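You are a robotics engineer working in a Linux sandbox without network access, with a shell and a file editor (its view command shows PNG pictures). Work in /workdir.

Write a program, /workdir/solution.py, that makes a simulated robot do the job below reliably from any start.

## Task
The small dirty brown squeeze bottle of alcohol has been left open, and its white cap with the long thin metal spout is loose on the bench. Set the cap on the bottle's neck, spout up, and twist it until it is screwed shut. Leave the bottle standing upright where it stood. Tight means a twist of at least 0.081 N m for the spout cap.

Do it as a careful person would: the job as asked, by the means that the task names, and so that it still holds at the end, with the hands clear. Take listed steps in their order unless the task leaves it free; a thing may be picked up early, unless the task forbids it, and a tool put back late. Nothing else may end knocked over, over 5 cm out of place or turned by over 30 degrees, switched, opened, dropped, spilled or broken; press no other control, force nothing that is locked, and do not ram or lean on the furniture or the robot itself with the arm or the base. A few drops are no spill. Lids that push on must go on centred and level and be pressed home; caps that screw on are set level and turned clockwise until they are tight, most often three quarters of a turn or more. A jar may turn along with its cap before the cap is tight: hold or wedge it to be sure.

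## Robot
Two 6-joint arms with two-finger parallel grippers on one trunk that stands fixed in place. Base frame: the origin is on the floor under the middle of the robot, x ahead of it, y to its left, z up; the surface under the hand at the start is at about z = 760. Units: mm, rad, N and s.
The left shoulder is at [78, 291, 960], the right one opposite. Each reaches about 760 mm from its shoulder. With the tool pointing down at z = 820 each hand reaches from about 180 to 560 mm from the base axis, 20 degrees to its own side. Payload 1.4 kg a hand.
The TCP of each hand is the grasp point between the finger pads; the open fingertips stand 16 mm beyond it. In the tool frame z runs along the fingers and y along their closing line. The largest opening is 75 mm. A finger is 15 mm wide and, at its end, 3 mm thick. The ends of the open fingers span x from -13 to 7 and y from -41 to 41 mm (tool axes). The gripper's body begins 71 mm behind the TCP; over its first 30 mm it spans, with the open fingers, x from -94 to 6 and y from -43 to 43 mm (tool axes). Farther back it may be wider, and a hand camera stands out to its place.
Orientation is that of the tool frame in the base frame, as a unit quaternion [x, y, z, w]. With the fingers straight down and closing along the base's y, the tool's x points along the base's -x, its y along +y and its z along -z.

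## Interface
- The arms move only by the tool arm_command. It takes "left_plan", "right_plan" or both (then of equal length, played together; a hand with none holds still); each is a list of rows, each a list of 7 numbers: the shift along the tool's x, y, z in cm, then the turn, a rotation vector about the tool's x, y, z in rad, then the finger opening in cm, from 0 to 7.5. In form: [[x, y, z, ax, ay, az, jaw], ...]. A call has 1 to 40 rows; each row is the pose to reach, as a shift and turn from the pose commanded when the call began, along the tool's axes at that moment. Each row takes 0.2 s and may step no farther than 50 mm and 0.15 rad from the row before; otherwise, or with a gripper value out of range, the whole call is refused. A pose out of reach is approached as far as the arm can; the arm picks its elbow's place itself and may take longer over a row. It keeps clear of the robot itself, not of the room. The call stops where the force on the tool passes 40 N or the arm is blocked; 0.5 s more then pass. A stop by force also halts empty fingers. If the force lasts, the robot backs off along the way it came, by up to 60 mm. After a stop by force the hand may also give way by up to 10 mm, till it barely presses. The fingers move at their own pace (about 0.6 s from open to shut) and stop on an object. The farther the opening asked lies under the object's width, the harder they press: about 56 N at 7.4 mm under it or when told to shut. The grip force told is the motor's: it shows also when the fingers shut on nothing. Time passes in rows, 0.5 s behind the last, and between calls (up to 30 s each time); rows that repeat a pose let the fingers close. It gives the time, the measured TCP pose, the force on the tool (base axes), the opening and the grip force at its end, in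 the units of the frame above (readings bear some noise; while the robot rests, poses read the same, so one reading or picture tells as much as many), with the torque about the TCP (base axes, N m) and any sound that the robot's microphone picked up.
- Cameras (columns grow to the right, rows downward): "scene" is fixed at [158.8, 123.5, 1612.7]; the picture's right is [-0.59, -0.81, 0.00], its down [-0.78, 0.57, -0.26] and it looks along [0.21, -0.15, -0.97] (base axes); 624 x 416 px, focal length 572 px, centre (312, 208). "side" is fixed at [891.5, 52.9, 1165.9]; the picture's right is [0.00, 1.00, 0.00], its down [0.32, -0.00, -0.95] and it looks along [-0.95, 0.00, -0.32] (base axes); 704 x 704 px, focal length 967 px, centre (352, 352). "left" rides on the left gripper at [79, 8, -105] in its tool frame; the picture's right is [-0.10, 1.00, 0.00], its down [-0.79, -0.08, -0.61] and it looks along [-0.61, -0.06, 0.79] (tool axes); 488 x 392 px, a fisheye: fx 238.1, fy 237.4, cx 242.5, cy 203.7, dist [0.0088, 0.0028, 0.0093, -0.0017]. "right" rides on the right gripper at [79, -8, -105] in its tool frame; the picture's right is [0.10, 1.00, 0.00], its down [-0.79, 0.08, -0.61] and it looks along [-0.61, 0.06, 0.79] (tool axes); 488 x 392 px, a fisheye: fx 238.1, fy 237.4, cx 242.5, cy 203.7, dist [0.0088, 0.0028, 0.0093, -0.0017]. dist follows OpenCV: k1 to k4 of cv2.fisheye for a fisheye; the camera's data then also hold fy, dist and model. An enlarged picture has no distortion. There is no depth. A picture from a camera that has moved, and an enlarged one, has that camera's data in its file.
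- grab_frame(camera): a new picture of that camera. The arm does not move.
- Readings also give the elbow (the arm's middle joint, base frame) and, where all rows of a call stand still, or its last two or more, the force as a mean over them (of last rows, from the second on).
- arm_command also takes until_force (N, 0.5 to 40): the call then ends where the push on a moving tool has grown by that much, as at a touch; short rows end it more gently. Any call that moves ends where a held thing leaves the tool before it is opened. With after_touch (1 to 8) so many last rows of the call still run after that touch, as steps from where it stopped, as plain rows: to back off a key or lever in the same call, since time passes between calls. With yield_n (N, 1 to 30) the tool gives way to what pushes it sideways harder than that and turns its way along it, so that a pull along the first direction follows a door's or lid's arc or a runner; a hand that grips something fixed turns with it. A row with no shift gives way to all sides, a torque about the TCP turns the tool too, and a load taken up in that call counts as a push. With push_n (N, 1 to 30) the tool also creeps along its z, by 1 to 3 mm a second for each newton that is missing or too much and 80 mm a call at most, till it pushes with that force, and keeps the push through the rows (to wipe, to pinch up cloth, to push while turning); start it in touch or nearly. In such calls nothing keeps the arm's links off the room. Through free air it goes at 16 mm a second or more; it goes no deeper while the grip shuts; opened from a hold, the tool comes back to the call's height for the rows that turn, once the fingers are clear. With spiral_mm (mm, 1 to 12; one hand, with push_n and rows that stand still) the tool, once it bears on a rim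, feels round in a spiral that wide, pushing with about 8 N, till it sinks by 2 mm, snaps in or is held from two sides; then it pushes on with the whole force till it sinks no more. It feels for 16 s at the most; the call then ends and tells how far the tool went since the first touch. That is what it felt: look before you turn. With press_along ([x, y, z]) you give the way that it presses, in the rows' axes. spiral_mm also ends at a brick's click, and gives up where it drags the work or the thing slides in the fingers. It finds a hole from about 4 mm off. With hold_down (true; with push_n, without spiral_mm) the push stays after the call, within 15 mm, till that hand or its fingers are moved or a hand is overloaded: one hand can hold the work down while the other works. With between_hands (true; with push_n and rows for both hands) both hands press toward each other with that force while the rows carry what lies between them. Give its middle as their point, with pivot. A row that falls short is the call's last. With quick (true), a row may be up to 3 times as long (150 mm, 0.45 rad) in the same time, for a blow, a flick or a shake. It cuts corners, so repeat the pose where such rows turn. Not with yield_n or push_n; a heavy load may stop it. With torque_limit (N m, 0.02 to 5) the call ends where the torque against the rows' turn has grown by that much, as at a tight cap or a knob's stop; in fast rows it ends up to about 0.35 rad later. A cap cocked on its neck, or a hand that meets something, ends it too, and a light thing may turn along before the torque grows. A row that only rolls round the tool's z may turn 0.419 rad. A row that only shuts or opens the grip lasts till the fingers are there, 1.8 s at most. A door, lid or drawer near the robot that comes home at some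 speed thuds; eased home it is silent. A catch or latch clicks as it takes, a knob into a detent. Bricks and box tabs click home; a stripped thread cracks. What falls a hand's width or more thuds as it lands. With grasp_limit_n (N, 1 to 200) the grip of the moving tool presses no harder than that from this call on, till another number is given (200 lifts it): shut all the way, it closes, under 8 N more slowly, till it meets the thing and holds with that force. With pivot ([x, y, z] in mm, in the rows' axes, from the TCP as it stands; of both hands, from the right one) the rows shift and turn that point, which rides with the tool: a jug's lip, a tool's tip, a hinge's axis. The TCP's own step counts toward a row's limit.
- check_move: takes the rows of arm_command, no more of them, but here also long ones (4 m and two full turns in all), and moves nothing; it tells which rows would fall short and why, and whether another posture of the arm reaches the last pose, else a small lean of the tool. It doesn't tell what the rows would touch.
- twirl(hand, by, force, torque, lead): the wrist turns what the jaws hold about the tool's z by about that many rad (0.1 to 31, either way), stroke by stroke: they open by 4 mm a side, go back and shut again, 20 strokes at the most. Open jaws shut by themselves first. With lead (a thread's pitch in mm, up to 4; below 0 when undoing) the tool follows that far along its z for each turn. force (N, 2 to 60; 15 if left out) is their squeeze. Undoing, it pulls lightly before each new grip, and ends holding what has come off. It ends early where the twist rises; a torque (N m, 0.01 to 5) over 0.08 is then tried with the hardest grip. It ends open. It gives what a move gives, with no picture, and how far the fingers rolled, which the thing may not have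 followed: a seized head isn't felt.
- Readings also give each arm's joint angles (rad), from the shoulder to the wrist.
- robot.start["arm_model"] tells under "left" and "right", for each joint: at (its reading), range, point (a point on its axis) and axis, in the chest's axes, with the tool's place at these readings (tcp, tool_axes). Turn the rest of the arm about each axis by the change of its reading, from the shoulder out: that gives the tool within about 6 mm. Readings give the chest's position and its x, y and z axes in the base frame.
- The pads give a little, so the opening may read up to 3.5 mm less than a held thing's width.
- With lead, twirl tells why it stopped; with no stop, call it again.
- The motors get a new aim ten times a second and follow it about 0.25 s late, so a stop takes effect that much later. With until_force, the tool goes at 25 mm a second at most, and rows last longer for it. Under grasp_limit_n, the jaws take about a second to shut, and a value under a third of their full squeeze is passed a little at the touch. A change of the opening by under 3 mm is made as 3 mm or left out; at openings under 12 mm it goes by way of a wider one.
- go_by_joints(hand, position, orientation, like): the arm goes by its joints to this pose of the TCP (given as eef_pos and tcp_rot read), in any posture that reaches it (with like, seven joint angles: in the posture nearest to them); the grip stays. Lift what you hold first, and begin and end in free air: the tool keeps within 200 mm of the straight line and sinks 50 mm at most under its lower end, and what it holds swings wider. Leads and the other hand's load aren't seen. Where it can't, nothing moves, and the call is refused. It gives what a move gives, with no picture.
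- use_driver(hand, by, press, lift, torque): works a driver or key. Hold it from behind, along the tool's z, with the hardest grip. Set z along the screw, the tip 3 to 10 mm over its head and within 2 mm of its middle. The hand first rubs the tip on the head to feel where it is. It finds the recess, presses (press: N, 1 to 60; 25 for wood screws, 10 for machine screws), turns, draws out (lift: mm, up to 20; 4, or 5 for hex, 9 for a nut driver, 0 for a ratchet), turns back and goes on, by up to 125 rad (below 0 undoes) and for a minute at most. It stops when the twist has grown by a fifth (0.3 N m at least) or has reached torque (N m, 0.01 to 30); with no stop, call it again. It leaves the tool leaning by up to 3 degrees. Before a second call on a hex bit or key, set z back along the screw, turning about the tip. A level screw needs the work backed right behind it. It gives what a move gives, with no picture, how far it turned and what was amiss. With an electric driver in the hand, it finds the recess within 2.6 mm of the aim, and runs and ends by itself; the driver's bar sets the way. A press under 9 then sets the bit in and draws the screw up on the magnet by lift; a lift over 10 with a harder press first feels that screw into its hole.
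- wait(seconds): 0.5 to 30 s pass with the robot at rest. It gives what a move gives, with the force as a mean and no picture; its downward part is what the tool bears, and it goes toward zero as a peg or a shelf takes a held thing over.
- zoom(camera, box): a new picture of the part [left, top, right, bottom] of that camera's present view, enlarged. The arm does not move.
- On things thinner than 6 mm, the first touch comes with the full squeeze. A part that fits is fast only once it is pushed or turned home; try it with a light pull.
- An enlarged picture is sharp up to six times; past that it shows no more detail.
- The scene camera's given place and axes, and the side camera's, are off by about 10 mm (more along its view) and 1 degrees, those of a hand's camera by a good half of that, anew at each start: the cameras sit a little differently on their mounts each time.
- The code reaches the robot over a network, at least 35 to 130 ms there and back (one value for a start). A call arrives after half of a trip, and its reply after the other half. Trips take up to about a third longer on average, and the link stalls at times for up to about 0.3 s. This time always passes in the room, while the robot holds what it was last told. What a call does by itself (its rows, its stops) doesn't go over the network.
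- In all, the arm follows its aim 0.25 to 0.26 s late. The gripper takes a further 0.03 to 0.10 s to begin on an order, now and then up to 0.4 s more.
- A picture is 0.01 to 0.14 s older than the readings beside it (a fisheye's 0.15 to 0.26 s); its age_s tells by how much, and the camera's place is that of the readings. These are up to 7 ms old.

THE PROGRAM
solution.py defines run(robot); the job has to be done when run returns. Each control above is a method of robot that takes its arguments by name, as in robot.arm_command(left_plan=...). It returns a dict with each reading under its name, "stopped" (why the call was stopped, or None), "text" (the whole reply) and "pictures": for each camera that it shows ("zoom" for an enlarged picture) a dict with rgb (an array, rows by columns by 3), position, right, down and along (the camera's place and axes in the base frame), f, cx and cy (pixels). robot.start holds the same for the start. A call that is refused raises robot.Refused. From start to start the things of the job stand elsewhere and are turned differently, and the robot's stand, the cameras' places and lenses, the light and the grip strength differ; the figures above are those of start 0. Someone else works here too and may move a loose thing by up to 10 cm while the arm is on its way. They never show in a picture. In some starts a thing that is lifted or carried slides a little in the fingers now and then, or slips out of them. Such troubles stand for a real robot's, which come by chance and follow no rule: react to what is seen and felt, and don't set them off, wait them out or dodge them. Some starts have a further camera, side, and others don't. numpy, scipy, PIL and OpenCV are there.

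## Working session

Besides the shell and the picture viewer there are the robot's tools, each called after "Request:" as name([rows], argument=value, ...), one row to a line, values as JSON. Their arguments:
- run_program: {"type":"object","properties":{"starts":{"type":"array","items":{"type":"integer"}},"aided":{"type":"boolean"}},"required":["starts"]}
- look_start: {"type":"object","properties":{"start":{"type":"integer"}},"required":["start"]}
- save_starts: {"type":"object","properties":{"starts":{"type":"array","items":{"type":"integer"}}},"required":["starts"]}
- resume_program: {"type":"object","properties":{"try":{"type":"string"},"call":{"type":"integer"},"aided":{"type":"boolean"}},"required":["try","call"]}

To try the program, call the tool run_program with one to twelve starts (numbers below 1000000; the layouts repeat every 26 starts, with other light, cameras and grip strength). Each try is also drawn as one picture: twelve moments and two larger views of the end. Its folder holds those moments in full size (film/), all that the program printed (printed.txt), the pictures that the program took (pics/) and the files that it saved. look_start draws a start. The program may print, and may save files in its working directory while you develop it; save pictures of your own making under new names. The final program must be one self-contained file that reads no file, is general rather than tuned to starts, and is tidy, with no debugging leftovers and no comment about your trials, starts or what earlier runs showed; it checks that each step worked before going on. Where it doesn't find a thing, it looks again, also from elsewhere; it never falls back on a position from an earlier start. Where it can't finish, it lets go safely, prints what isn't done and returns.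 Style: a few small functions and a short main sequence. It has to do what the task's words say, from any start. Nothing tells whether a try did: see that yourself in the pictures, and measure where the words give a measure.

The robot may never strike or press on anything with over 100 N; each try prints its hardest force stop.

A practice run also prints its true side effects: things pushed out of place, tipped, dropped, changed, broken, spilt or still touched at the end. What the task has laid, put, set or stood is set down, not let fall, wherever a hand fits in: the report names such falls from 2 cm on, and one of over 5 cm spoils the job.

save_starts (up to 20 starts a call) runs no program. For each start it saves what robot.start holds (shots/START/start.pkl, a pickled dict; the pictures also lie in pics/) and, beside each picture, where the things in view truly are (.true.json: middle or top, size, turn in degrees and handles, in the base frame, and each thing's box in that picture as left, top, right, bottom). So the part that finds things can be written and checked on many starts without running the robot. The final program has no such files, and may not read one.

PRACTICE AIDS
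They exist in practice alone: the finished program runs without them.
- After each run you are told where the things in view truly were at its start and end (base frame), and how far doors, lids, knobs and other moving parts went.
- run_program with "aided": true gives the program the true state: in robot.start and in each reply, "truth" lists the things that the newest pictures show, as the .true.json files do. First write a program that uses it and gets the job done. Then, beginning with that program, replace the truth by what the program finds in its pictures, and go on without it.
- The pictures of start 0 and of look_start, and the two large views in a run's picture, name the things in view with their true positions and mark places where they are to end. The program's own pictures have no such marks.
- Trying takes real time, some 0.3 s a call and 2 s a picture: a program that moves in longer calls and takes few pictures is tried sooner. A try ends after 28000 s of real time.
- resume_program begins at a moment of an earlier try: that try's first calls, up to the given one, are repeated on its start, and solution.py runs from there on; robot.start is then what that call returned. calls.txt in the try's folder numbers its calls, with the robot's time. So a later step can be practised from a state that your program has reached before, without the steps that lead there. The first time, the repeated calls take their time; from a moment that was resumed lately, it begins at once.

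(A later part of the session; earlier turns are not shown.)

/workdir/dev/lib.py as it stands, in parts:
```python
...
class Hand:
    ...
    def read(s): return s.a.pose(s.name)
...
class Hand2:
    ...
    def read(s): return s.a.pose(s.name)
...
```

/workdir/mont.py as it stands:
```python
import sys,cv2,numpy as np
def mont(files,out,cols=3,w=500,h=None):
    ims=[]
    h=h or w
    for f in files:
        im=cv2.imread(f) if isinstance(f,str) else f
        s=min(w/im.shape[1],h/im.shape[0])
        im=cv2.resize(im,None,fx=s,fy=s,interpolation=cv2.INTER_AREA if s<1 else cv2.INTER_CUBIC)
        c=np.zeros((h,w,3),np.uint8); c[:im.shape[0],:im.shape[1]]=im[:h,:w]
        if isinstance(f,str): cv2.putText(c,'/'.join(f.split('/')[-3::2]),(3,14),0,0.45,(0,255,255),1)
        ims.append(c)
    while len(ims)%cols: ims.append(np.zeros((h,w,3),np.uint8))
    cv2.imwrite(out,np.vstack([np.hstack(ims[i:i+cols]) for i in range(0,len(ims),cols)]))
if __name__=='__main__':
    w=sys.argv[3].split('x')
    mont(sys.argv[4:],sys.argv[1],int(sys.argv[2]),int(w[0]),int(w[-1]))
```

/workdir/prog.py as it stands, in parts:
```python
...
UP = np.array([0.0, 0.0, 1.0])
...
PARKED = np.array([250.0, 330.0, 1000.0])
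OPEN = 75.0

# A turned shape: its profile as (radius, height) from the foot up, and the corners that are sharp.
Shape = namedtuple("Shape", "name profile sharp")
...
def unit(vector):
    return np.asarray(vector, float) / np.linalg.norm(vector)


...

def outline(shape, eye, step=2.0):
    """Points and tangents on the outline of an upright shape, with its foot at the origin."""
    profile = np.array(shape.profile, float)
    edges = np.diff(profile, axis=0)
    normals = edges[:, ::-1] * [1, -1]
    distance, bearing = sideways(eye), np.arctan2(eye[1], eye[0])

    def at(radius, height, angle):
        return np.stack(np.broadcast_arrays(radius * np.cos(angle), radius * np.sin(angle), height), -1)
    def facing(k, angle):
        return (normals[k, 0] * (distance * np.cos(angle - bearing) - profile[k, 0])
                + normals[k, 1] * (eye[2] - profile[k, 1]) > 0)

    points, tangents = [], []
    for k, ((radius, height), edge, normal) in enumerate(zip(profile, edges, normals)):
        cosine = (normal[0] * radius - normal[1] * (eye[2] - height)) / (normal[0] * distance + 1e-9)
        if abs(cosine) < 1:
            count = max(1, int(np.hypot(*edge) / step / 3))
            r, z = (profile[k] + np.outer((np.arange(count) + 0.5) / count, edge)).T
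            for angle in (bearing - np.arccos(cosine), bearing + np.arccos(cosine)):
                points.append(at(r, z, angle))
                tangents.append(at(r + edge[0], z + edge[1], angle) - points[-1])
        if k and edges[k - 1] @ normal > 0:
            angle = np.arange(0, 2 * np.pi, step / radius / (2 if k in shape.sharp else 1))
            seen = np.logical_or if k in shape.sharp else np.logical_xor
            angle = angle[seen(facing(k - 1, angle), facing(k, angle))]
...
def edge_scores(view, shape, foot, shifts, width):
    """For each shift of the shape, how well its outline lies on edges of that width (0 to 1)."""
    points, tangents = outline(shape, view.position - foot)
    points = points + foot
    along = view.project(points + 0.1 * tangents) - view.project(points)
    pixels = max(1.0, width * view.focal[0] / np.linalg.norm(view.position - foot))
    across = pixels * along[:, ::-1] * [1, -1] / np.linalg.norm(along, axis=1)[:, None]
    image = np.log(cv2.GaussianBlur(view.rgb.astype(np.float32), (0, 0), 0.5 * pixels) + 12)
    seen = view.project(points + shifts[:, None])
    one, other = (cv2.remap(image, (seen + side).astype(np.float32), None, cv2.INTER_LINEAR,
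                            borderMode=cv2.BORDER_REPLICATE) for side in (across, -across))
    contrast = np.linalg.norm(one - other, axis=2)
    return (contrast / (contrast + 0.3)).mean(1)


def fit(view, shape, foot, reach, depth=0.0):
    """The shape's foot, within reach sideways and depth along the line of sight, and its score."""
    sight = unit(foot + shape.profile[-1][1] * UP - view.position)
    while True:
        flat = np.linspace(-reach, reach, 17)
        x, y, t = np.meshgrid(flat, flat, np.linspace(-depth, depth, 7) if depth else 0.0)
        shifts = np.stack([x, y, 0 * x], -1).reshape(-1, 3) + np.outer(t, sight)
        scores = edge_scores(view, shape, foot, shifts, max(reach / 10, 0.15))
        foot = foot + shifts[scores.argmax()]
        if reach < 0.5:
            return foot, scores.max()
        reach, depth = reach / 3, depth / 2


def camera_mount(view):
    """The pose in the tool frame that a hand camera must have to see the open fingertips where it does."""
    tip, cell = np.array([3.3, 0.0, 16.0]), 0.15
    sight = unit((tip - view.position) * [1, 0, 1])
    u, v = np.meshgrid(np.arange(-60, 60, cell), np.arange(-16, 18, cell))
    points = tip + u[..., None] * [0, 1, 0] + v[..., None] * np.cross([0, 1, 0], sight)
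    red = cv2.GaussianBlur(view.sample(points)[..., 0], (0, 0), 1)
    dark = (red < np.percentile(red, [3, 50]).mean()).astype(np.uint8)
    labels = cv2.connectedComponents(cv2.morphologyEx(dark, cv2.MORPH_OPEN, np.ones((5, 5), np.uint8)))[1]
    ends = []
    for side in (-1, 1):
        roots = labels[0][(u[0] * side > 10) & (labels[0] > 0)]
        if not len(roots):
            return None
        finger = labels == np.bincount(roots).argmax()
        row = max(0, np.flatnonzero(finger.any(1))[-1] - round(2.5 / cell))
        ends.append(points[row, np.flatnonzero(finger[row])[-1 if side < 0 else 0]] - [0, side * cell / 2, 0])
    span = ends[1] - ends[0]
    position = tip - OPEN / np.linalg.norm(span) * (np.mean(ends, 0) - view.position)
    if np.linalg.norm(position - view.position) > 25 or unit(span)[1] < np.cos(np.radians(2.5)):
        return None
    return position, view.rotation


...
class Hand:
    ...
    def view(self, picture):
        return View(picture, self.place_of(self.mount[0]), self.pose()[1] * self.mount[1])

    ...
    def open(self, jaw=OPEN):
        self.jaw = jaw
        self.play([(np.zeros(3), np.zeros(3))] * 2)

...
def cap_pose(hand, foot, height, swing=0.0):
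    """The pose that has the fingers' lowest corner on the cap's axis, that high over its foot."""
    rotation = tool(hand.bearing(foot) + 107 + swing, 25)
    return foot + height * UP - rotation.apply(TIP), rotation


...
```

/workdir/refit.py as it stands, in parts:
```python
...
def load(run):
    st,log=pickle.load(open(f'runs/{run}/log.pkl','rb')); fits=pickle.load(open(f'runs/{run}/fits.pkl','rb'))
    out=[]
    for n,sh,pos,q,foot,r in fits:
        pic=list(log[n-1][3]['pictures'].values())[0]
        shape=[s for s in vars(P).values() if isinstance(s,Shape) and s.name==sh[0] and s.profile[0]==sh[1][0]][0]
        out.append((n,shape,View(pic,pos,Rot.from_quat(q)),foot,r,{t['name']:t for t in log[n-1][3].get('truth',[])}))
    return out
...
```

```bash
cd /workdir; python3 - <<'E'
s=open('prog.py').read()
a=s.index('def fit(view'); b=s.index('def camera_mount')
s=s[:a]+'''def fit(view, shape, foot, reach, depth=0.0):
    """The shape's foot, within reach sideways and depth along the line of sight, and its score."""
    sight = unit(foot + shape.profile[-1][1] * UP - view.position)
    for wide, deep in ((reach, 0), (max(reach / 4, 2.5), 0), (1.6, depth), (0.6, depth / 3), (0.2, depth / 9)):
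        flat = np.linspace(-wide, wide, 17)
        x, y, t = np.meshgrid(flat, flat, np.linspace(-deep, deep, 9) if deep else 0.0)
        shifts = np.stack([x, y, 0 * x], -1).reshape(-1, 3) + np.outer(t, sight)
        scores = edge_scores(view, shape, foot, shifts, max(wide / 7, 0.15))
        foot = foot + shifts[scores.argmax()]
    return foot, scores.max()


'''+s[b:]
s=s.replace('def outline(shape, eye, step=2.0)','def outline(shape, eye, step=1.2)').replace("int(np.hypot(*edge) / step / 3)","int(np.hypot(*edge) / step / 4)")
s=s.replace("contrast / (contrast + 0.3)","contrast / (contrast + SAT)").replace("OPEN = 75.0\n","OPEN = 75.0\nSAT = 0.3\n")
open('prog.py','w').write(s)
E
cat > t10.py <<'E'
from refit import *
F=load('018_start2')
for P.SAT in (0.3,1.0):
  for r1,lo,hi in ((10.7,-8,-1),(10.7,-8,-2),(10.8,-7,-2)):
    sh=Shape('cap',[(0,lo-1),(r1-.6,lo-1),(r1,lo),(r1,hi),(9.75,1.2),(8.9,2.2),(0,2.2)],())
    o=[]
    for n,_,v,foot,r,T in F[9:]:
        f0=foot.copy(); s=unit(foot-v.position); f0=f0+s*(848-f0[2])/s[2] if n>80 else foot
        p,sc=fit(v,sh,f0,12,8)
        o.append((p[2]-T['spout cap']['foot_top_z'][0],sc,*(p[:2]-T['spout cap']['centre'][:2])))
    o=np.array(o); print(r1,lo,'z',o[:,0],'s',o[:,1].mean().round(3),'xy',o[:,2:].mean(0),o[:,2:].std(0))
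  print([ (fit(v,sh,foot,12,8)[0],round(fit(v,sh,foot,12,8)[1],2)) for n,sh,v,foot,r,T in F[1:4]+F[5:9]])
E
python3 t10.py
```

```text
10.7 -8 z [2.1 1.7 3.  2.5 2.5 1.4 2.5 2.3 2.1 2.3 2.7 2.3 2.1 2.3 2.1 2.1 2.5 2.1 1.7 2.4 3.1 2.7 1.4 3.1 2.4 2.7 2.7 2.7 2.9 2.4 2.7] s 0.657 xy [ -5.6 -19.7] [0.7 0.5]
10.7 -8 z [3.2 3.  4.3 3.8 3.8 2.9 4.1 3.8 3.4 3.4 3.8 3.6 3.4 3.6 3.4 3.4 3.8 3.4 3.2 3.9 4.4 4.2 2.9 4.4 3.8 3.7 4.  4.2 4.2 3.7 4.2] s 0.654 xy [ -5.7 -19.8] [0.7 0.5]
10.8 -7 z [1.4 1.9 3.2 2.7 2.8 2.3 2.8 2.5 2.1 2.3 3.2 2.5 2.1 2.5 2.7 2.3 3.  2.3 2.1 3.3 3.1 2.9 2.4 3.3 2.7 2.7 2.7 3.1 2.9 2.9 3.1] s 0.645 xy [ -5.6 -19.7] [0.7 0.5]
[(array([354.1, -59.7, 761.5]), np.float32(0.64)), (array([354.2, -59.7, 761.4]), np.float32(0.62)), (array([354.1, -60.1, 761.4]), np.float32(0.61)), (array([446.5, -83.8, 764.9]), np.float32(0.58)), (array([446.3, -83.2, 764.3]), np.float32(0.61)), (array([446.2, -83.1, 763.4]), np.float32(0.58)), (array([411.8,  11.4, 763.2]), np.float32(0.5))]
10.7 -8 z [1.9 1.7 3.  2.5 2.5 1.4 2.8 2.3 2.1 2.1 2.5 2.3 1.9 2.1 2.1 2.1 2.5 2.1 1.7 2.4 3.1 2.7 1.4 3.1 2.4 2.7 2.7 2.9 2.9 2.4 2.7] s 0.399 xy [ -5.6 -19.7] [0.7 0.5]
10.7 -8 z [3.2 3.  4.3 4.1 4.1 2.7 4.1 3.8 3.4 3.6 4.  3.8 3.4 3.6 3.6 3.4 4.  3.4 3.2 3.9 4.6 4.2 2.9 4.6 3.8 3.7 4.  4.4 4.2 4.  4.2] s 0.396 xy [ -5.7 -19.8] [0.7 0.5]
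10.8 -7 z [1.9 1.9 3.2 2.7 2.8 2.3 3.  2.5 2.3 2.5 3.2 2.7 2.1 2.5 2.7 2.3 3.2 2.5 2.3 3.3 3.3 2.9 2.2 3.3 2.7 2.7 2.7 3.1 3.1 3.1 3.3] s 0.387 xy [ -5.6 -19.7] [0.7 0.5]
[(array([354.1, -59.7, 761.5]), np.float32(0.37)), (array([354.2, -59.7, 761.6]), np.float32(0.35)), (array([354. , -60.1, 761.4]), np.float32(0.33)), (array([446.5, -83.9, 765.1]), np.float32(0.33)), (array([446.3, -83.3, 764.3]), np.float32(0.36)), (array([446.2, -83.2, 763.4]), np.float32(0.33)), (array([411.8,  11.3, 763.4]), np.float32(0.29))]
```

```bash
cd /workdir && ls && cat prog.py
```

```text
dev
grip.py
mont.py
notes.py
pics
prog.py
refit.py
runs
sheet.py
shots
solution.py
start0
t1.py
t10.py
t2.py
t3.py
t4.py
t5.py
t6.py
t7.py
t8.py
t9.py
tab.py
v
"""Screws the spout cap onto the squeeze bottle.

The left hand takes the cap. The right hand brings the bottle to where both wrists have room and
holds it there while the left one sets the cap on and twists it tight, then puts it back.
The arms' readings are coarse, so each hand finds its true pose from the grain of the bench.
Units are mm, N and degrees; places are in the base frame as the scene camera sees it.
"""
from collections import namedtuple

import cv2
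import numpy as np
from scipy.optimize import least_squares
from scipy.spatial.transform import Rotation as Rot

BENCH = 760.0
UP = np.array([0.0, 0.0, 1.0])
WORK_SPOT = np.array([410.0, 10.0, BENCH])
SHOULDER = np.array([78.0, 291.0])
PARKED = np.array([250.0, 330.0, 1000.0])
OPEN = 75.0
SAT = 0.3

# A turned shape: its profile as (radius, height) from the foot up, and the corners that are sharp.
Shape = namedtuple("Shape", "name profile sharp")
BOTTLE = Shape("bottle", [(0, 0), (16, 0), (17.3, 2.5), (17.3, 64), (16.6, 69), (14.8, 73),
                          (11.8, 76.3), (7.95, 78.3), (7.95, 84), (0, 84)], (8,))
CAP = Shape("cap", [(0, 0), (9.75, 0), (9.75, 1.2), (8.9, 2.2), (4.15, 2.2), (0, 2.2)], ())
RAISED_CAP = Shape("cap", [(0, -9), (9.4, -9), (10, -8), (10, -0.5), (9.75, 1.2), (8.9, 2.2),
                           (0, 2.2)], ())
NECK_HEIGHT = 84.0
SEAT_HEIGHT = 87.0


class Failed(Exception):
    """A step did not work and cannot be made good."""


def unit(vector):
    return np.asarray(vector, float) / np.linalg.norm(vector)


def sideways(vector):
    return float(np.hypot(vector[0], vector[1]))


# ---------------------------------------------------------------- pictures

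class View:
    """A picture and its camera's pose; the rotation's columns are right, down and along."""

    def __init__(self, picture, position=None, rotation=None):
        if position is None:
            position = np.array(picture["position"], float)
            rotation = Rot.from_matrix(np.column_stack([picture[k] for k in ("right", "down", "along")]))
        self.picture, self.rgb = picture, picture["rgb"]
        self.position, self.rotation = position, rotation
        self.focal = np.array([picture["f"], picture.get("fy", picture["f"])])
        self.centre = np.array([picture["cx"], picture["cy"]]) - 0.5

    def project(self, points):
        d = (np.asarray(points, float) - self.position) @ self.rotation.as_matrix()
        if self.picture.get("model") != "fisheye":
            return self.centre + self.focal * d[..., :2] / np.maximum(d[..., 2:], 1e-3)
        radius = np.maximum(np.hypot(d[..., 0], d[..., 1]), 1e-9)
        angle = np.arctan2(radius, d[..., 2])
        bent = angle * np.polyval([*self.picture["dist"][::-1], 1], angle ** 2)
        return self.centre + self.focal * d[..., :2] * (bent / radius)[..., None]

    def sample(self, points):
        pixels = self.project(points).astype(np.float32)
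        return cv2.remap(self.rgb, pixels[..., 0], pixels[..., 1], cv2.INTER_LINEAR)


def grain(rgb):
    """The fine pattern of the bare wood in a picture, and the mask of that wood."""
    image = rgb.astype(np.float32) + 1
    r, g, b = cv2.split(cv2.GaussianBlur(image, (0, 0), 1.5))
    wood = ((r > 1.28 * b) & (r > 1.08 * g) & (r > 35) & (rgb.min(2) > 0)).astype(np.uint8)
    wood = cv2.morphologyEx(wood, cv2.MORPH_CLOSE, np.ones((5, 5), np.uint8))
    wood = cv2.erode(wood, np.ones((7, 7), np.uint8)).astype(np.float32)
    light = np.log(image.mean(2)) * wood
    fine, coarse = (cv2.GaussianBlur(light, (0, 0), s) / (cv2.GaussianBlur(wood, (0, 0), s) + 1e-4)
                    for s in (1.2, 6))
    return np.clip(fine - coarse, -0.15, 0.15) * wood, wood


class BenchMap:
    """The bench top from above, made from the scene camera's picture."""
    CELL, PATCH = 0.75, 22

    def __init__(self, scene):
        x, y = np.meshgrid(np.arange(200, 700, self.CELL), np.arange(-450, 300, self.CELL))
        self.points = np.dstack([x, y, np.full_like(x, BENCH)])
        self.grain, self.wood = grain(scene.sample(self.points))

    def matches(self, view, reach):
        """Pairs of bench points: where the view puts a patch of grain, and where the map has it."""
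        seen, wood = grain(view.sample(self.points))
        ray = self.points - view.position
        wood *= (ray ** 2).sum(2) < -3 * ray[..., 2] * view.focal[0]
        half, wide, pairs = self.PATCH, self.PATCH + reach, []
        for i in range(wide, seen.shape[0] - wide, half):
            for j in range(wide, seen.shape[1] - wide, half):
                patch = np.s_[i - half:i + half + 1, j - half:j + half + 1]
                if wood[patch].mean() < 0.8 or self.wood[patch].mean() < 0.5:
                    continue
                around = self.grain[i - wide:i + wide + 1, j - wide:j + wide + 1]
                score = cv2.matchTemplate(around, seen[patch], cv2.TM_CCOEFF_NORMED)
                _, best, _, (u, v) = cv2.minMaxLoc(score)
                if best > 0.5 and 0 < u < 2 * reach and 0 < v < 2 * reach:
                    before, peak, after = np.array([score[v, u - 1:u + 2], score[v - 1:v + 2, u]]).T
                    shift = np.array([u, v]) - reach + 0.5 * (before - after) / (before - 2 * peak + after - 1e-9)
                    pairs.append((self.points[i, j], self.points[i, j] + [*shift * self.CELL, 0]))
        return np.array(pairs).reshape(-1, 2, 3)

    def locate(self, view):
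        """The view with the camera pose that lays its grain on the map's, or None."""
        for reach in (56, 8, 4):
            pairs = self.matches(view, reach)
            if reach > 8 and len(pairs) >= 12:
                agree = cv2.findHomography(pairs[:, 0, :2], pairs[:, 1, :2], cv2.RANSAC, 2.0)[1]
                pairs = pairs[agree.ravel() > 0]
            if len(pairs) < 12:
                return None

            def misfit(change):
                eye = view.position + change[:3]
                rays = Rot.from_rotvec(change[3:]).apply(pairs[:, 0] - view.position)
                return (eye + rays * (BENCH - eye[2]) / rays[:, 2:] - pairs[:, 1])[:, :2].ravel()

            change = least_squares(misfit, np.zeros(6), loss="soft_l1" if reach > 8 else "cauchy",
                                   f_scale=0.3, x_scale=[1, 1, 1, 0.005, 0.005, 0.005]).x
            view = View(view.picture, view.position + change[:3], Rot.from_rotvec(change[3:]) * view.rotation)
        return view


def outline(shape, eye, step=1.2):
    """Points and tangents on the outline of an upright shape, with its foot at the origin."""
    profile = np.array(shape.profile, float)
    edges = np.diff(profile, axis=0)
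    normals = edges[:, ::-1] * [1, -1]
    distance, bearing = sideways(eye), np.arctan2(eye[1], eye[0])

    def at(radius, height, angle):
        return np.stack(np.broadcast_arrays(radius * np.cos(angle), radius * np.sin(angle), height), -1)

    def facing(k, angle):
        return (normals[k, 0] * (distance * np.cos(angle - bearing) - profile[k, 0])
                + normals[k, 1] * (eye[2] - profile[k, 1]) > 0)

    points, tangents = [], []
    for k, ((radius, height), edge, normal) in enumerate(zip(profile, edges, normals)):
        cosine = (normal[0] * radius - normal[1] * (eye[2] - height)) / (normal[0] * distance + 1e-9)
        if abs(cosine) < 1:
            count = max(1, int(np.hypot(*edge) / step / 4))
            r, z = (profile[k] + np.outer((np.arange(count) + 0.5) / count, edge)).T
            for angle in (bearing - np.arccos(cosine), bearing + np.arccos(cosine)):
                points.append(at(r, z, angle))
                tangents.append(at(r + edge[0], z + edge[1], angle) - points[-1])
        if k and edges[k - 1] @ normal > 0:
            angle = np.arange(0, 2 * np.pi, step / radius / (2 if k in shape.sharp else 1))
            seen = np.logical_or if k in shape.sharp else np.logical_xor
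            angle = angle[seen(facing(k - 1, angle), facing(k, angle))]
            points.append(at(radius, height, angle))
            tangents.append(at(1, 0, angle + np.pi / 2))
    tangents = np.vstack(tangents)
    return np.vstack(points), tangents / np.linalg.norm(tangents, axis=1)[:, None]


def edge_scores(view, shape, foot, shifts, width):
    """For each shift of the shape, how well its outline lies on edges of that width (0 to 1)."""
    points, tangents = outline(shape, view.position - foot)
    points = points + foot
    along = view.project(points + 0.1 * tangents) - view.project(points)
    pixels = max(1.0, width * view.focal[0] / np.linalg.norm(view.position - foot))
    across = pixels * along[:, ::-1] * [1, -1] / np.linalg.norm(along, axis=1)[:, None]
    image = np.log(cv2.GaussianBlur(view.rgb.astype(np.float32), (0, 0), 0.5 * pixels) + 12)
    seen = view.project(points + shifts[:, None])
    one, other = (cv2.remap(image, (seen + side).astype(np.float32), None, cv2.INTER_LINEAR,
                            borderMode=cv2.BORDER_REPLICATE) for side in (across, -across))
    contrast = np.linalg.norm(one - other, axis=2)
    return (contrast / (contrast + SAT)).mean(1)


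def fit(view, shape, foot, reach, depth=0.0):
    """The shape's foot, within reach sideways and depth along the line of sight, and its score."""
    sight = unit(foot + shape.profile[-1][1] * UP - view.position)
    for wide, deep in ((reach, 0), (max(reach / 4, 2.5), 0), (1.6, depth), (0.6, depth / 3), (0.2, depth / 9)):
        flat = np.linspace(-wide, wide, 17)
        x, y, t = np.meshgrid(flat, flat, np.linspace(-deep, deep, 9) if deep else 0.0)
        shifts = np.stack([x, y, 0 * x], -1).reshape(-1, 3) + np.outer(t, sight)
        scores = edge_scores(view, shape, foot, shifts, max(wide / 7, 0.15))
        foot = foot + shifts[scores.argmax()]
    return foot, scores.max()


def camera_mount(view):
    """The pose in the tool frame that a hand camera must have to see the open fingertips where it does."""
    tip, cell = np.array([3.3, 0.0, 16.0]), 0.15
    sight = unit((tip - view.position) * [1, 0, 1])
    u, v = np.meshgrid(np.arange(-60, 60, cell), np.arange(-16, 18, cell))
    points = tip + u[..., None] * [0, 1, 0] + v[..., None] * np.cross([0, 1, 0], sight)
    red = cv2.GaussianBlur(view.sample(points)[..., 0], (0, 0), 1)
    dark = (red < np.percentile(red, [3, 50]).mean()).astype(np.uint8)
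    labels = cv2.connectedComponents(cv2.morphologyEx(dark, cv2.MORPH_OPEN, np.ones((5, 5), np.uint8)))[1]
    ends = []
    for side in (-1, 1):
        roots = labels[0][(u[0] * side > 10) & (labels[0] > 0)]
        if not len(roots):
            return None
        finger = labels == np.bincount(roots).argmax()
        row = max(0, np.flatnonzero(finger.any(1))[-1] - round(2.5 / cell))
        ends.append(points[row, np.flatnonzero(finger[row])[-1 if side < 0 else 0]] - [0, side * cell / 2, 0])
    span = ends[1] - ends[0]
    position = tip - OPEN / np.linalg.norm(span) * (np.mean(ends, 0) - view.position)
    if np.linalg.norm(position - view.position) > 25 or unit(span)[1] < np.cos(np.radians(2.5)):
        return None
    return position, view.rotation


# ---------------------------------------------------------------- the robot

def tool(yaw, lean):
    """Fingers down with the gripper's body toward yaw, leaning back so that the body goes down."""
    return Rot.from_euler("ZY", [yaw, 180 + lean], degrees=True)


class Rig:
    """The robot, its newest readings and the map of the bench."""

    def __init__(self, robot):
        self.robot, self.readings, self.map = robot, robot.start, None
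        self.left, self.right = Hand(self, "left", 1), Hand(self, "right", -1)

    def grab(self, camera):
        return self.robot.grab_frame(camera=camera)["pictures"][camera]

    def zoom(self, camera, pixel, half):
        size = np.array(self.robot.start["pictures"][camera]["rgb"].shape[1::-1])
        middle = np.clip(pixel, half, size - half)
        box = [int(edge) for edge in (*(middle - half), *(middle + half))]
        return self.robot.zoom(camera=camera, box=box)["pictures"]["zoom"]


class Hand:
    """One arm. Its poses are the readings, put right by the last look at the bench."""

    def __init__(self, rig, name, side):
        self.rig, self.name, self.side, self.jaw = rig, name, side, OPEN
        self.offset, self.twist = np.zeros(3), Rot.identity()
        position, rotation = self.pose()
        camera = View(rig.robot.start["pictures"][name])
        self.mount = rotation.inv().apply(camera.position - position), rotation.inv() * camera.rotation

    def reading(self, what):
        return np.array(self.rig.readings[f"{self.name}_{what}"])

    def pose(self):
        return self.reading("eef_pos") + self.offset, self.twist * Rot.from_quat(self.reading("tcp_rot"))

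    def place_of(self, point):
        """Where a point that rides with the tool is."""
        position, rotation = self.pose()
        return position + rotation.apply(point)

    def in_tool(self, place):
        position, rotation = self.pose()
        return rotation.inv().apply(place - position)

    def bearing(self, place):
        x, y = place[:2] - SHOULDER * [1, self.side]
        return np.degrees(np.arctan2(y, x))

    def view(self, picture):
        return View(picture, self.place_of(self.mount[0]), self.pose()[1] * self.mount[1])

    def zoom(self, place, half):
        pixel = self.view(self.rig.robot.start["pictures"][self.name]).project(place)
        return self.rig.zoom(self.name, pixel, half)

    def look(self):
        """Puts the pose right by the grain that the hand's camera sees; tells whether it could."""
        view = self.rig.map.locate(self.view(self.rig.grab(self.name)))
        if view is None:
            return False
        rotation = view.rotation * self.mount[1].inv()
        self.offset = view.position - rotation.apply(self.mount[0]) - self.reading("eef_pos")
        self.twist = rotation * Rot.from_quat(self.reading("tcp_rot")).inv()
        return True

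    def measure(self, shape, foot, reach):
        """The foot of a shape that is about there, from a close picture, or None."""
        middle = foot + 0.7 * shape.profile[-1][1] * UP
        half = 80 if shape is BOTTLE else 45
        foot, score = fit(self.view(self.zoom(middle, half)), shape, foot, reach, depth=8)
        return foot if score > 0.2 else None

    def play(self, rows, **options):
        """Runs rows of (shift, turn) in base axes at the present opening; tells why they stopped."""
        to_tool = self.pose()[1].inv()
        plan = [[*map(float, to_tool.apply(shift) / 10), *map(float, to_tool.apply(turn)), self.jaw / 10]
                for shift, turn in rows]
        self.rig.readings = self.rig.robot.arm_command(**{f"{self.name}_plan": plan}, **options)
        return self.rig.readings["stopped"]

    def move(self, shift, turn=np.zeros(3), step=30):
        count = int(min(40, max(1, np.ceil(np.linalg.norm(shift) / step), np.ceil(np.linalg.norm(turn) / 0.12))))
        return self.play([(shift * k / count, turn * k / count) for k in range(1, count + 1)])

    def error(self, position, rotation):
        now, turned = self.pose()
        return position - now, (rotation * turned.inv()).as_rotvec()

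    def go(self, position, rotation, step=30):
        return self.move(*self.error(position, rotation), step)

    def settle(self, position, rotation, near=1.0, level=2.0):
        """Takes up what the soft joints leave of a move; tells whether the hand got there."""
        for _ in range(9):
            shift, turn = self.error(position, rotation)
            if sideways(shift) < near and abs(shift[2]) < level and np.linalg.norm(turn) < 0.02:
                return True
            self.move(0.8 * shift, 0.8 * turn, step=10)
        return False

    def lower(self, point, place, press):
        """Brings a point of the tool straight down on a place, and then bears on it by press mm of give."""
        for _ in range(30):
            shift = place - self.place_of(point)
            if shift[2] > -2.5:
                press -= 2
            self.move(shift * [0.5, 0.5, 0] - 2 * UP)
            if press <= 0:
                return

    def open(self, jaw=OPEN):
        self.jaw = jaw
        self.play([(np.zeros(3), np.zeros(3))] * 2)

    def grip(self, force):
        """Shuts the fingers with that force and tells their opening."""
        self.jaw = 0.0
        self.play([(np.zeros(3), np.zeros(3))] * 7, grasp_limit_n=force)
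        return self.reading("finger_gap")

    def twist_about(self, axis, angle, rows, sink=0.0, **options):
        """Swings the tool about the upright line through a place; anticlockwise is positive."""
        arm = self.pose()[0] - axis
        turns = np.outer(np.arange(1, rows + 1) / rows, UP)
        return self.play([(Rot.from_rotvec(np.radians(angle) * t).apply(arm) - arm - sink * t, np.radians(angle) * t)
                          for t in turns], **options)

    def park(self):
        self.go(PARKED * [1, self.side, 1], tool(0, 0))


# ---------------------------------------------------------------- the steps

TIP = np.array([-4.0, 0.0, 16.0])


def cap_pose(hand, foot, height, swing=0.0):
    """The pose that has the fingers' lowest corner on the cap's axis, that high over its foot."""
    rotation = tool(hand.bearing(foot) + 107 + swing, 25)
    return foot + height * UP - rotation.apply(TIP), rotation


def bottle_pose(hand, foot, height):
    """The pose that takes the bottle from the side, with the camera above it."""
    rotation = tool(hand.bearing(foot) - 112, 48)
    return foot + height * UP - 5 * unit(rotation.apply(UP) * [1, 1, 0]), rotation


def calibrate(hand, poses):
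    """Finds how the camera sits on the hand. The brighter of several pictures shows the fingers alone."""
    brightest = None
    for pose in poses:
        hand.go(*pose)
        picture = hand.zoom(hand.place_of([3, 0, 16]), 95)
        if brightest is None:
            brightest = picture["rgb"]
            continue
        brightest = np.maximum(brightest, picture["rgb"])
        mount = camera_mount(View({**picture, "rgb": brightest}, *hand.mount))
        if mount is not None:
            hand.mount = mount
            return
    raise Failed(f"the {hand.name} camera does not show its fingertips")


def approach(hand, shape, foot, pose_at, heights, jaw):
    """Comes down on a standing thing, measuring it anew at each height. Gives its foot, or None."""
    for height in heights:
        if height == heights[-1]:
            hand.settle(*pose_at(hand, foot, height))
        else:
            hand.go(*pose_at(hand, foot, height))
        hand.jaw = jaw
        foot = hand.measure(shape, foot, 12 if height == heights[0] else 6) if hand.look() else None
        if foot is None:
            return None
    hand.settle(*pose_at(hand, foot, heights[-1]))
    return foot


def take_cap(rig):
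    hand = rig.left
    for _ in range(4):
        foot = approach(hand, CAP, survey(rig, CAP), cap_pose, (110, 60, 14), 40)
        if foot is not None:
            hand.open(20)
            if 1.5 < hand.grip(30) < 6:
                held = hand.in_tool(foot)
                hand.move(30 * UP, step=10)
                return held
        hand.open()
        hand.move(100 * UP)
        hand.park()
    raise Failed("the cap could not be taken")


def take_bottle(rig):
    hand = rig.right
    for _ in range(4):
        foot = approach(hand, BOTTLE, survey(rig, BOTTLE), bottle_pose, (145, 100, 52), OPEN)
        if foot is not None:
            hand.open(45)
            if 27 < hand.grip(14) < 37:
                return foot, hand.in_tool(foot)
        hand.open()
        hand.move(100 * UP)
        hand.park()
    raise Failed("the bottle could not be taken")


def carry_bottle(hand, held, place):
    """Carries the bottle just clear of the bench and stands it on that place."""
    place = np.array([*place[:2], hand.place_of(held)[2]])
    rotation = bottle_pose(hand, place, 0)[1]
    hand.move(22 * UP, step=6)
    above = place + 14 * UP - rotation.apply(held)
    hand.go(above, rotation, step=12)
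    hand.look()
    hand.settle(above, rotation, near=2, level=5)
    hand.lower(held, place, press=16)


def seat_cap(rig, cap, bottle):
    left, right = rig.left, rig.right
    right.look()
    bottle = right.in_tool(right.measure(BOTTLE, right.place_of(bottle), 6))
    foot = right.place_of(bottle)
    rotation = cap_pose(left, foot, 0)[1]
    above = foot + (SEAT_HEIGHT + 25) * UP - rotation.apply(cap)
    left.go(np.array([*left.pose()[0][:2], above[2]]), rotation, step=15)
    left.go(above, rotation, step=15)
    left.look()
    cap = left.in_tool(left.measure(RAISED_CAP, left.place_of(cap), 6))
    left.settle(foot + (SEAT_HEIGHT + 14) * UP - rotation.apply(cap), rotation, level=4)
    left.look()
    left.lower(cap, foot + SEAT_HEIGHT * UP, press=10)
    left.twist_about(foot, -30, 6, sink=4)
    return left.place_of(cap)


def screw_cap(hand, foot):
    tight = 0
    for _ in range(30):
        hand.open(32)
        hand.twist_about(foot, 30, 5)
        foot = hand.measure(RAISED_CAP, foot, 6)
        hand.settle(*cap_pose(hand, foot, -2.5), near=1.5, level=1.5)
        if not 17 < hand.grip(22) < 21.5:
            continue
        stopped = hand.twist_about(foot, -30, 14, sink=3, torque_limit=0.15)
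        tight = tight + 1 if stopped and "torque" in stopped else 0
        if tight == 2:
            return
    raise Failed("the cap did not come tight")


def run(robot):
    rig = Rig(robot)
    left, right = rig.left, rig.right
    left.park()
    right.park()
    rig.map = BenchMap(View(rig.grab("scene")))
    for hand, pose_at, height in ((left, cap_pose, 130), (right, bottle_pose, 170)):
        calibrate(hand, [pose_at(hand, np.array([x, hand.side * y + (0 if hand is left else -60), BENCH]), height)
                         for x, y in ((400, 130), (430, 100), (390, 60), (440, 40))])
        hand.park()
    cap = take_cap(rig)
    left.go(*cap_pose(left, WORK_SPOT + [-10, 130, 0], 45), step=15)
    home, bottle = take_bottle(rig)
    carry_bottle(right, bottle, WORK_SPOT)
    foot = seat_cap(rig, cap, bottle)
    screw_cap(left, foot)
    left.open(40)
    left.move(70 * unit(-left.pose()[1].apply(UP)), step=15)
    left.park()
    carry_bottle(right, bottle, home)
    right.open()
    right.move(120 * UP, step=15)
    right.park()
```

```bash
cd /workdir && cat dev/wrap.py dev/aid.py refit.py sheet.py; ls runs
```

```text
# ======================= development wrapper =======================
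import pickle as _pk, time as _time
np.set_printoptions(precision=1,suppress=True,linewidth=200)
_LOG=[]; _OUT=[]; _FITS=[]
def say(*a): _OUT.append(f'[{len(_LOG)}] '+' '.join(str(x) for x in a))
def truth():
    for n,t,k,r,_ in _LOG[::-1]:
        if 'truth' in r: return {t['name']:t for t in r['truth']}
    return {}
def tr2():
    T=truth()
    if not T: return ''
    c,b,s=T.get('spout cap'),T.get('alcohol squeeze bottle'),T.get('bottle side')
    f=lambda t:'-' if t is None else f"{int(t['centre'][0])},{int(t['centre'][1])},{t['foot_top_z'][0]:.0f} y{t['yaw']:.0f} t{t['tilt']}"
    return '| cap '+f(c)+' bot '+f(b)+(f" s{s['now']}" if s else '')
class _Proxy:
    def __init__(s,r): s._r=r; s.start=r.start; s.Refused=r.Refused
    def __getattr__(s,name):
        def call(**k):
            r=getattr(s._r,name)(**k)
            _LOG.append((name,name if name!='zoom' and name!='grab_frame' else name[0]+k['camera'],k,dict(r),None))
            x=[l[:100] for l in r['text'].split('\n') if l and name=='arm_command' and not l.startswith(('clock','left_','right_','chest','left joints','right joints','stops so far'))]
            if x: say('   !',x,tr2())
            return r
        return call
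def _trace(owner,name,fmt):
    get=owner.__getitem__ if isinstance(owner,dict) else lambda n:getattr(owner,n)
    f=get(name)
    def g(*a,**k):
        n=len(_LOG); r=f(*a,**k); m=fmt(r,len(_LOG)-n,*a,**k)
        if m: say(m)
        return r
    if isinstance(owner,dict): owner[name]=g
    else: setattr(owner,name,g)
_trace(Hand,'look',lambda r,n,h:f'look {h.name[0]} {r} dp {h.offset} dq {np.degrees(h.twist.as_rotvec())}')
_trace(Hand,'settle',lambda r,n,h,p,q,**k:f'settle {h.name[0]} {r} n={n} e={h.error(p,q)[0]}')
_trace(Hand,'grip',lambda r,n,h,f,*a,**k:f'grip {h.name[0]} {r} {h.reading("grip_force")} {tr2()}')
_trace(Hand,'lower',lambda r,n,h,pt,pl,*a,**k:f'lower {h.name[0]} n={n} e={h.place_of(pt)-pl} F={h.reading("contact_force")} {tr2()}')
_trace(Hand,'twist_about',lambda r,n,h,ax,ang,*a,**k:f'twist {ang:.0f} tip {h.place_of(TIP)-ax} Fz {h.reading("contact_force")[2]} Tz {h.reading("torque")[2]:.2f} {tr2()}' if ang<0 else '')
def _fit(r,n,v,sh,foot,*a,**k):
    _FITS.append((len(_LOG),tuple(sh),v.position,v.rotation.as_quat(),foot,r))
    return f'fit {sh.name} {r[0]} d={r[0]-foot} s={r[1]:.2f} {tr2()}'
_trace(globals(),'fit',_fit)
_trace(globals(),'calibrate',lambda r,n,h,*a:f'mount {h.name} n={n} {h.mount[0]}')
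_run=run
def run(robot):
    t=_time.time()
    try: _run(_Proxy(robot))
    except Exception as e:
        import traceback; say(traceback.format_exc()); print('EXC',repr(e))
    finally:
        say('end',tr2(),f'real {_time.time()-t:.0f}')
        open('trace.txt','w').write('\n'.join(_OUT)+'\n')
        _pk.dump((dict(robot.start),_LOG),open('log.pkl','wb')); _pk.dump(_FITS,open('fits.pkl','wb'))
def survey(rig,shape):
    sc=View(rig.grab('scene'))
    T=truth(); t=T['spout cap' if shape is CAP else 'alcohol squeeze bottle']
    foot=np.array([*t['centre'][:2],BENCH])
    rig.zoom('scene',sc.project([440,-70,BENCH]),np.array([156,104]))
    v=View(rig.zoom('scene',sc.project(foot+0.5*shape.profile[-1][1]*UP),np.array([66,44])))
    return fit(v,shape,foot,30)[0]
import pickle,sys,cv2,numpy as np,time
import prog as P
from prog import *
from mont import mont
np.set_printoptions(precision=1,suppress=True,linewidth=200)
def load(run):
    st,log=pickle.load(open(f'runs/{run}/log.pkl','rb')); fits=pickle.load(open(f'runs/{run}/fits.pkl','rb'))
    out=[]
    for n,sh,pos,q,foot,r in fits:
        pic=list(log[n-1][3]['pictures'].values())[0]
        shape=[s for s in vars(P).values() if isinstance(s,Shape) and s.name==sh[0] and s.profile[0]==sh[1][0]][0]
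        out.append((n,shape,View(pic,pos,Rot.from_quat(q)),foot,r,{t['name']:t for t in log[n-1][3].get('truth',[])}))
    return out
def draw(v,shape,foot,crop=True,label=''):
    pts,_=outline(shape,v.position-foot); uv=v.project(foot+pts)
    im=v.rgb[:,:,::-1].copy()
    for u in uv: cv2.circle(im,tuple((u*16).astype(int).tolist()),14,(0,255,0),-1,cv2.LINE_AA,4)
    if crop:
        c=(uv.min(0)+uv.max(0))/2; h=int(0.75*(uv.max(0)-uv.min(0)).max())+8
        im=cv2.getRectSubPix(im,(2*h,2*h),tuple(map(float,c)))
    im=cv2.resize(im,(320,320),interpolation=cv2.INTER_CUBIC); cv2.putText(im,label,(3,14),0,0.5,(0,255,255),1)
    return im
if __name__=='__main__':
    F=load(sys.argv[1]); ims=[]
    for n,sh,v,foot,r,T in F[:int(sys.argv[2])]:
        if len(sys.argv)>3:
            t=time.time(); r=fit(v,sh,foot,12,8 if v.position[2]<1300 else 0); print(n,sh.name,r[0],r[0]-foot,round(r[1],2),round(time.time()-t,2))
        ims.append(draw(v,sh,r[0],label=f'{n} {r[1]:.2f} z{r[0][2]:.1f}'))
    mont(ims,'v/m.png',5,320)
import pickle,cv2,sys,os
from mont import mont
run=sys.argv[1]; cols=int(sys.argv[2]); size=sys.argv[3]; tags=sys.argv[4:]
st,log=pickle.load(open(f'runs/{run}/log.pkl','rb'))
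os.makedirs('v/x',exist_ok=True); fs=[]
for i,(n,t,k,r,_) in enumerate(log):
    if t in tags and r['pictures']:
        f=f'v/x/{i+1}_{t}.png'; cv2.imwrite(f,list(r['pictures'].values())[0]['rgb'][:,:,::-1]); fs.append(f)
os.system(f'python3 mont.py v/m.png {cols} {size} '+' '.join(fs)); print(fs)
003_start7
004_start7
005_start0
006_start7
007_start22
008_start22
009_start22
010_start22
011_start1
012_start1
013_start1
014_start1
015_start1
016_start1
017_start1
018_start2
```

```bash
cd /workdir && python3 - <<'E'
s=open('prog.py').read()
s=s.replace('''RAISED_CAP = Shape("cap", [(0, -9), (9.4, -9), (10, -8), (10, -0.5), (9.75, 1.2), (8.9, 2.2),
                           (0, 2.2)], ())''','''RAISED_CAP = Shape("cap", [(0, -9), (10.1, -9), (10.7, -8), (10.7, -1), (9.75, 1.2), (8.9, 2.2),
                           (0, 2.2)], ())''')
s=s.replace("SAT = 0.3\n","").replace("contrast + SAT","contrast + 0.3").replace("score > 0.2","score > 0.35").replace("cap_pose(hand, foot, -2.5)","cap_pose(hand, foot, -4)")
open('prog.py','w').write(s)
E
cat prog.py dev/wrap.py dev/aid.py > solution.py; cat mont.py; cat notes.py | head -30
```

```text
import sys,cv2,numpy as np
def mont(files,out,cols=3,w=500,h=None):
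    ims=[]
    h=h or w
    for f in files:
        im=cv2.imread(f) if isinstance(f,str) else f
        s=min(w/im.shape[1],h/im.shape[0])
        im=cv2.resize(im,None,fx=s,fy=s,interpolation=cv2.INTER_AREA if s<1 else cv2.INTER_CUBIC)
        c=np.zeros((h,w,3),np.uint8); c[:im.shape[0],:im.shape[1]]=im[:h,:w]
        if isinstance(f,str): cv2.putText(c,'/'.join(f.split('/')[-3::2]),(3,14),0,0.45,(0,255,255),1)
        ims.append(c)
    while len(ims)%cols: ims.append(np.zeros((h,w,3),np.uint8))
    cv2.imwrite(out,np.vstack([np.hstack(ims[i:i+cols]) for i in range(0,len(ims),cols)]))
if __name__=='__main__':
    w=sys.argv[3].split('x')
    mont(sys.argv[4:],sys.argv[1],int(sys.argv[2]),int(w[0]),int(w[-1]))
import pickle,sys
st,log=pickle.load(open(sys.argv[1]+'/log.pkl','rb'))
for i,(n,t,k,r,_) in enumerate(log):
    if n not in('zoom','grab_frame'):
        L=[l for l in r['text'].split('\n') if not any(l.startswith(x) for x in ('clock','left_','right_','chest','left joints','right joints'))]
        if L: print(i+1,n,t,L)
```

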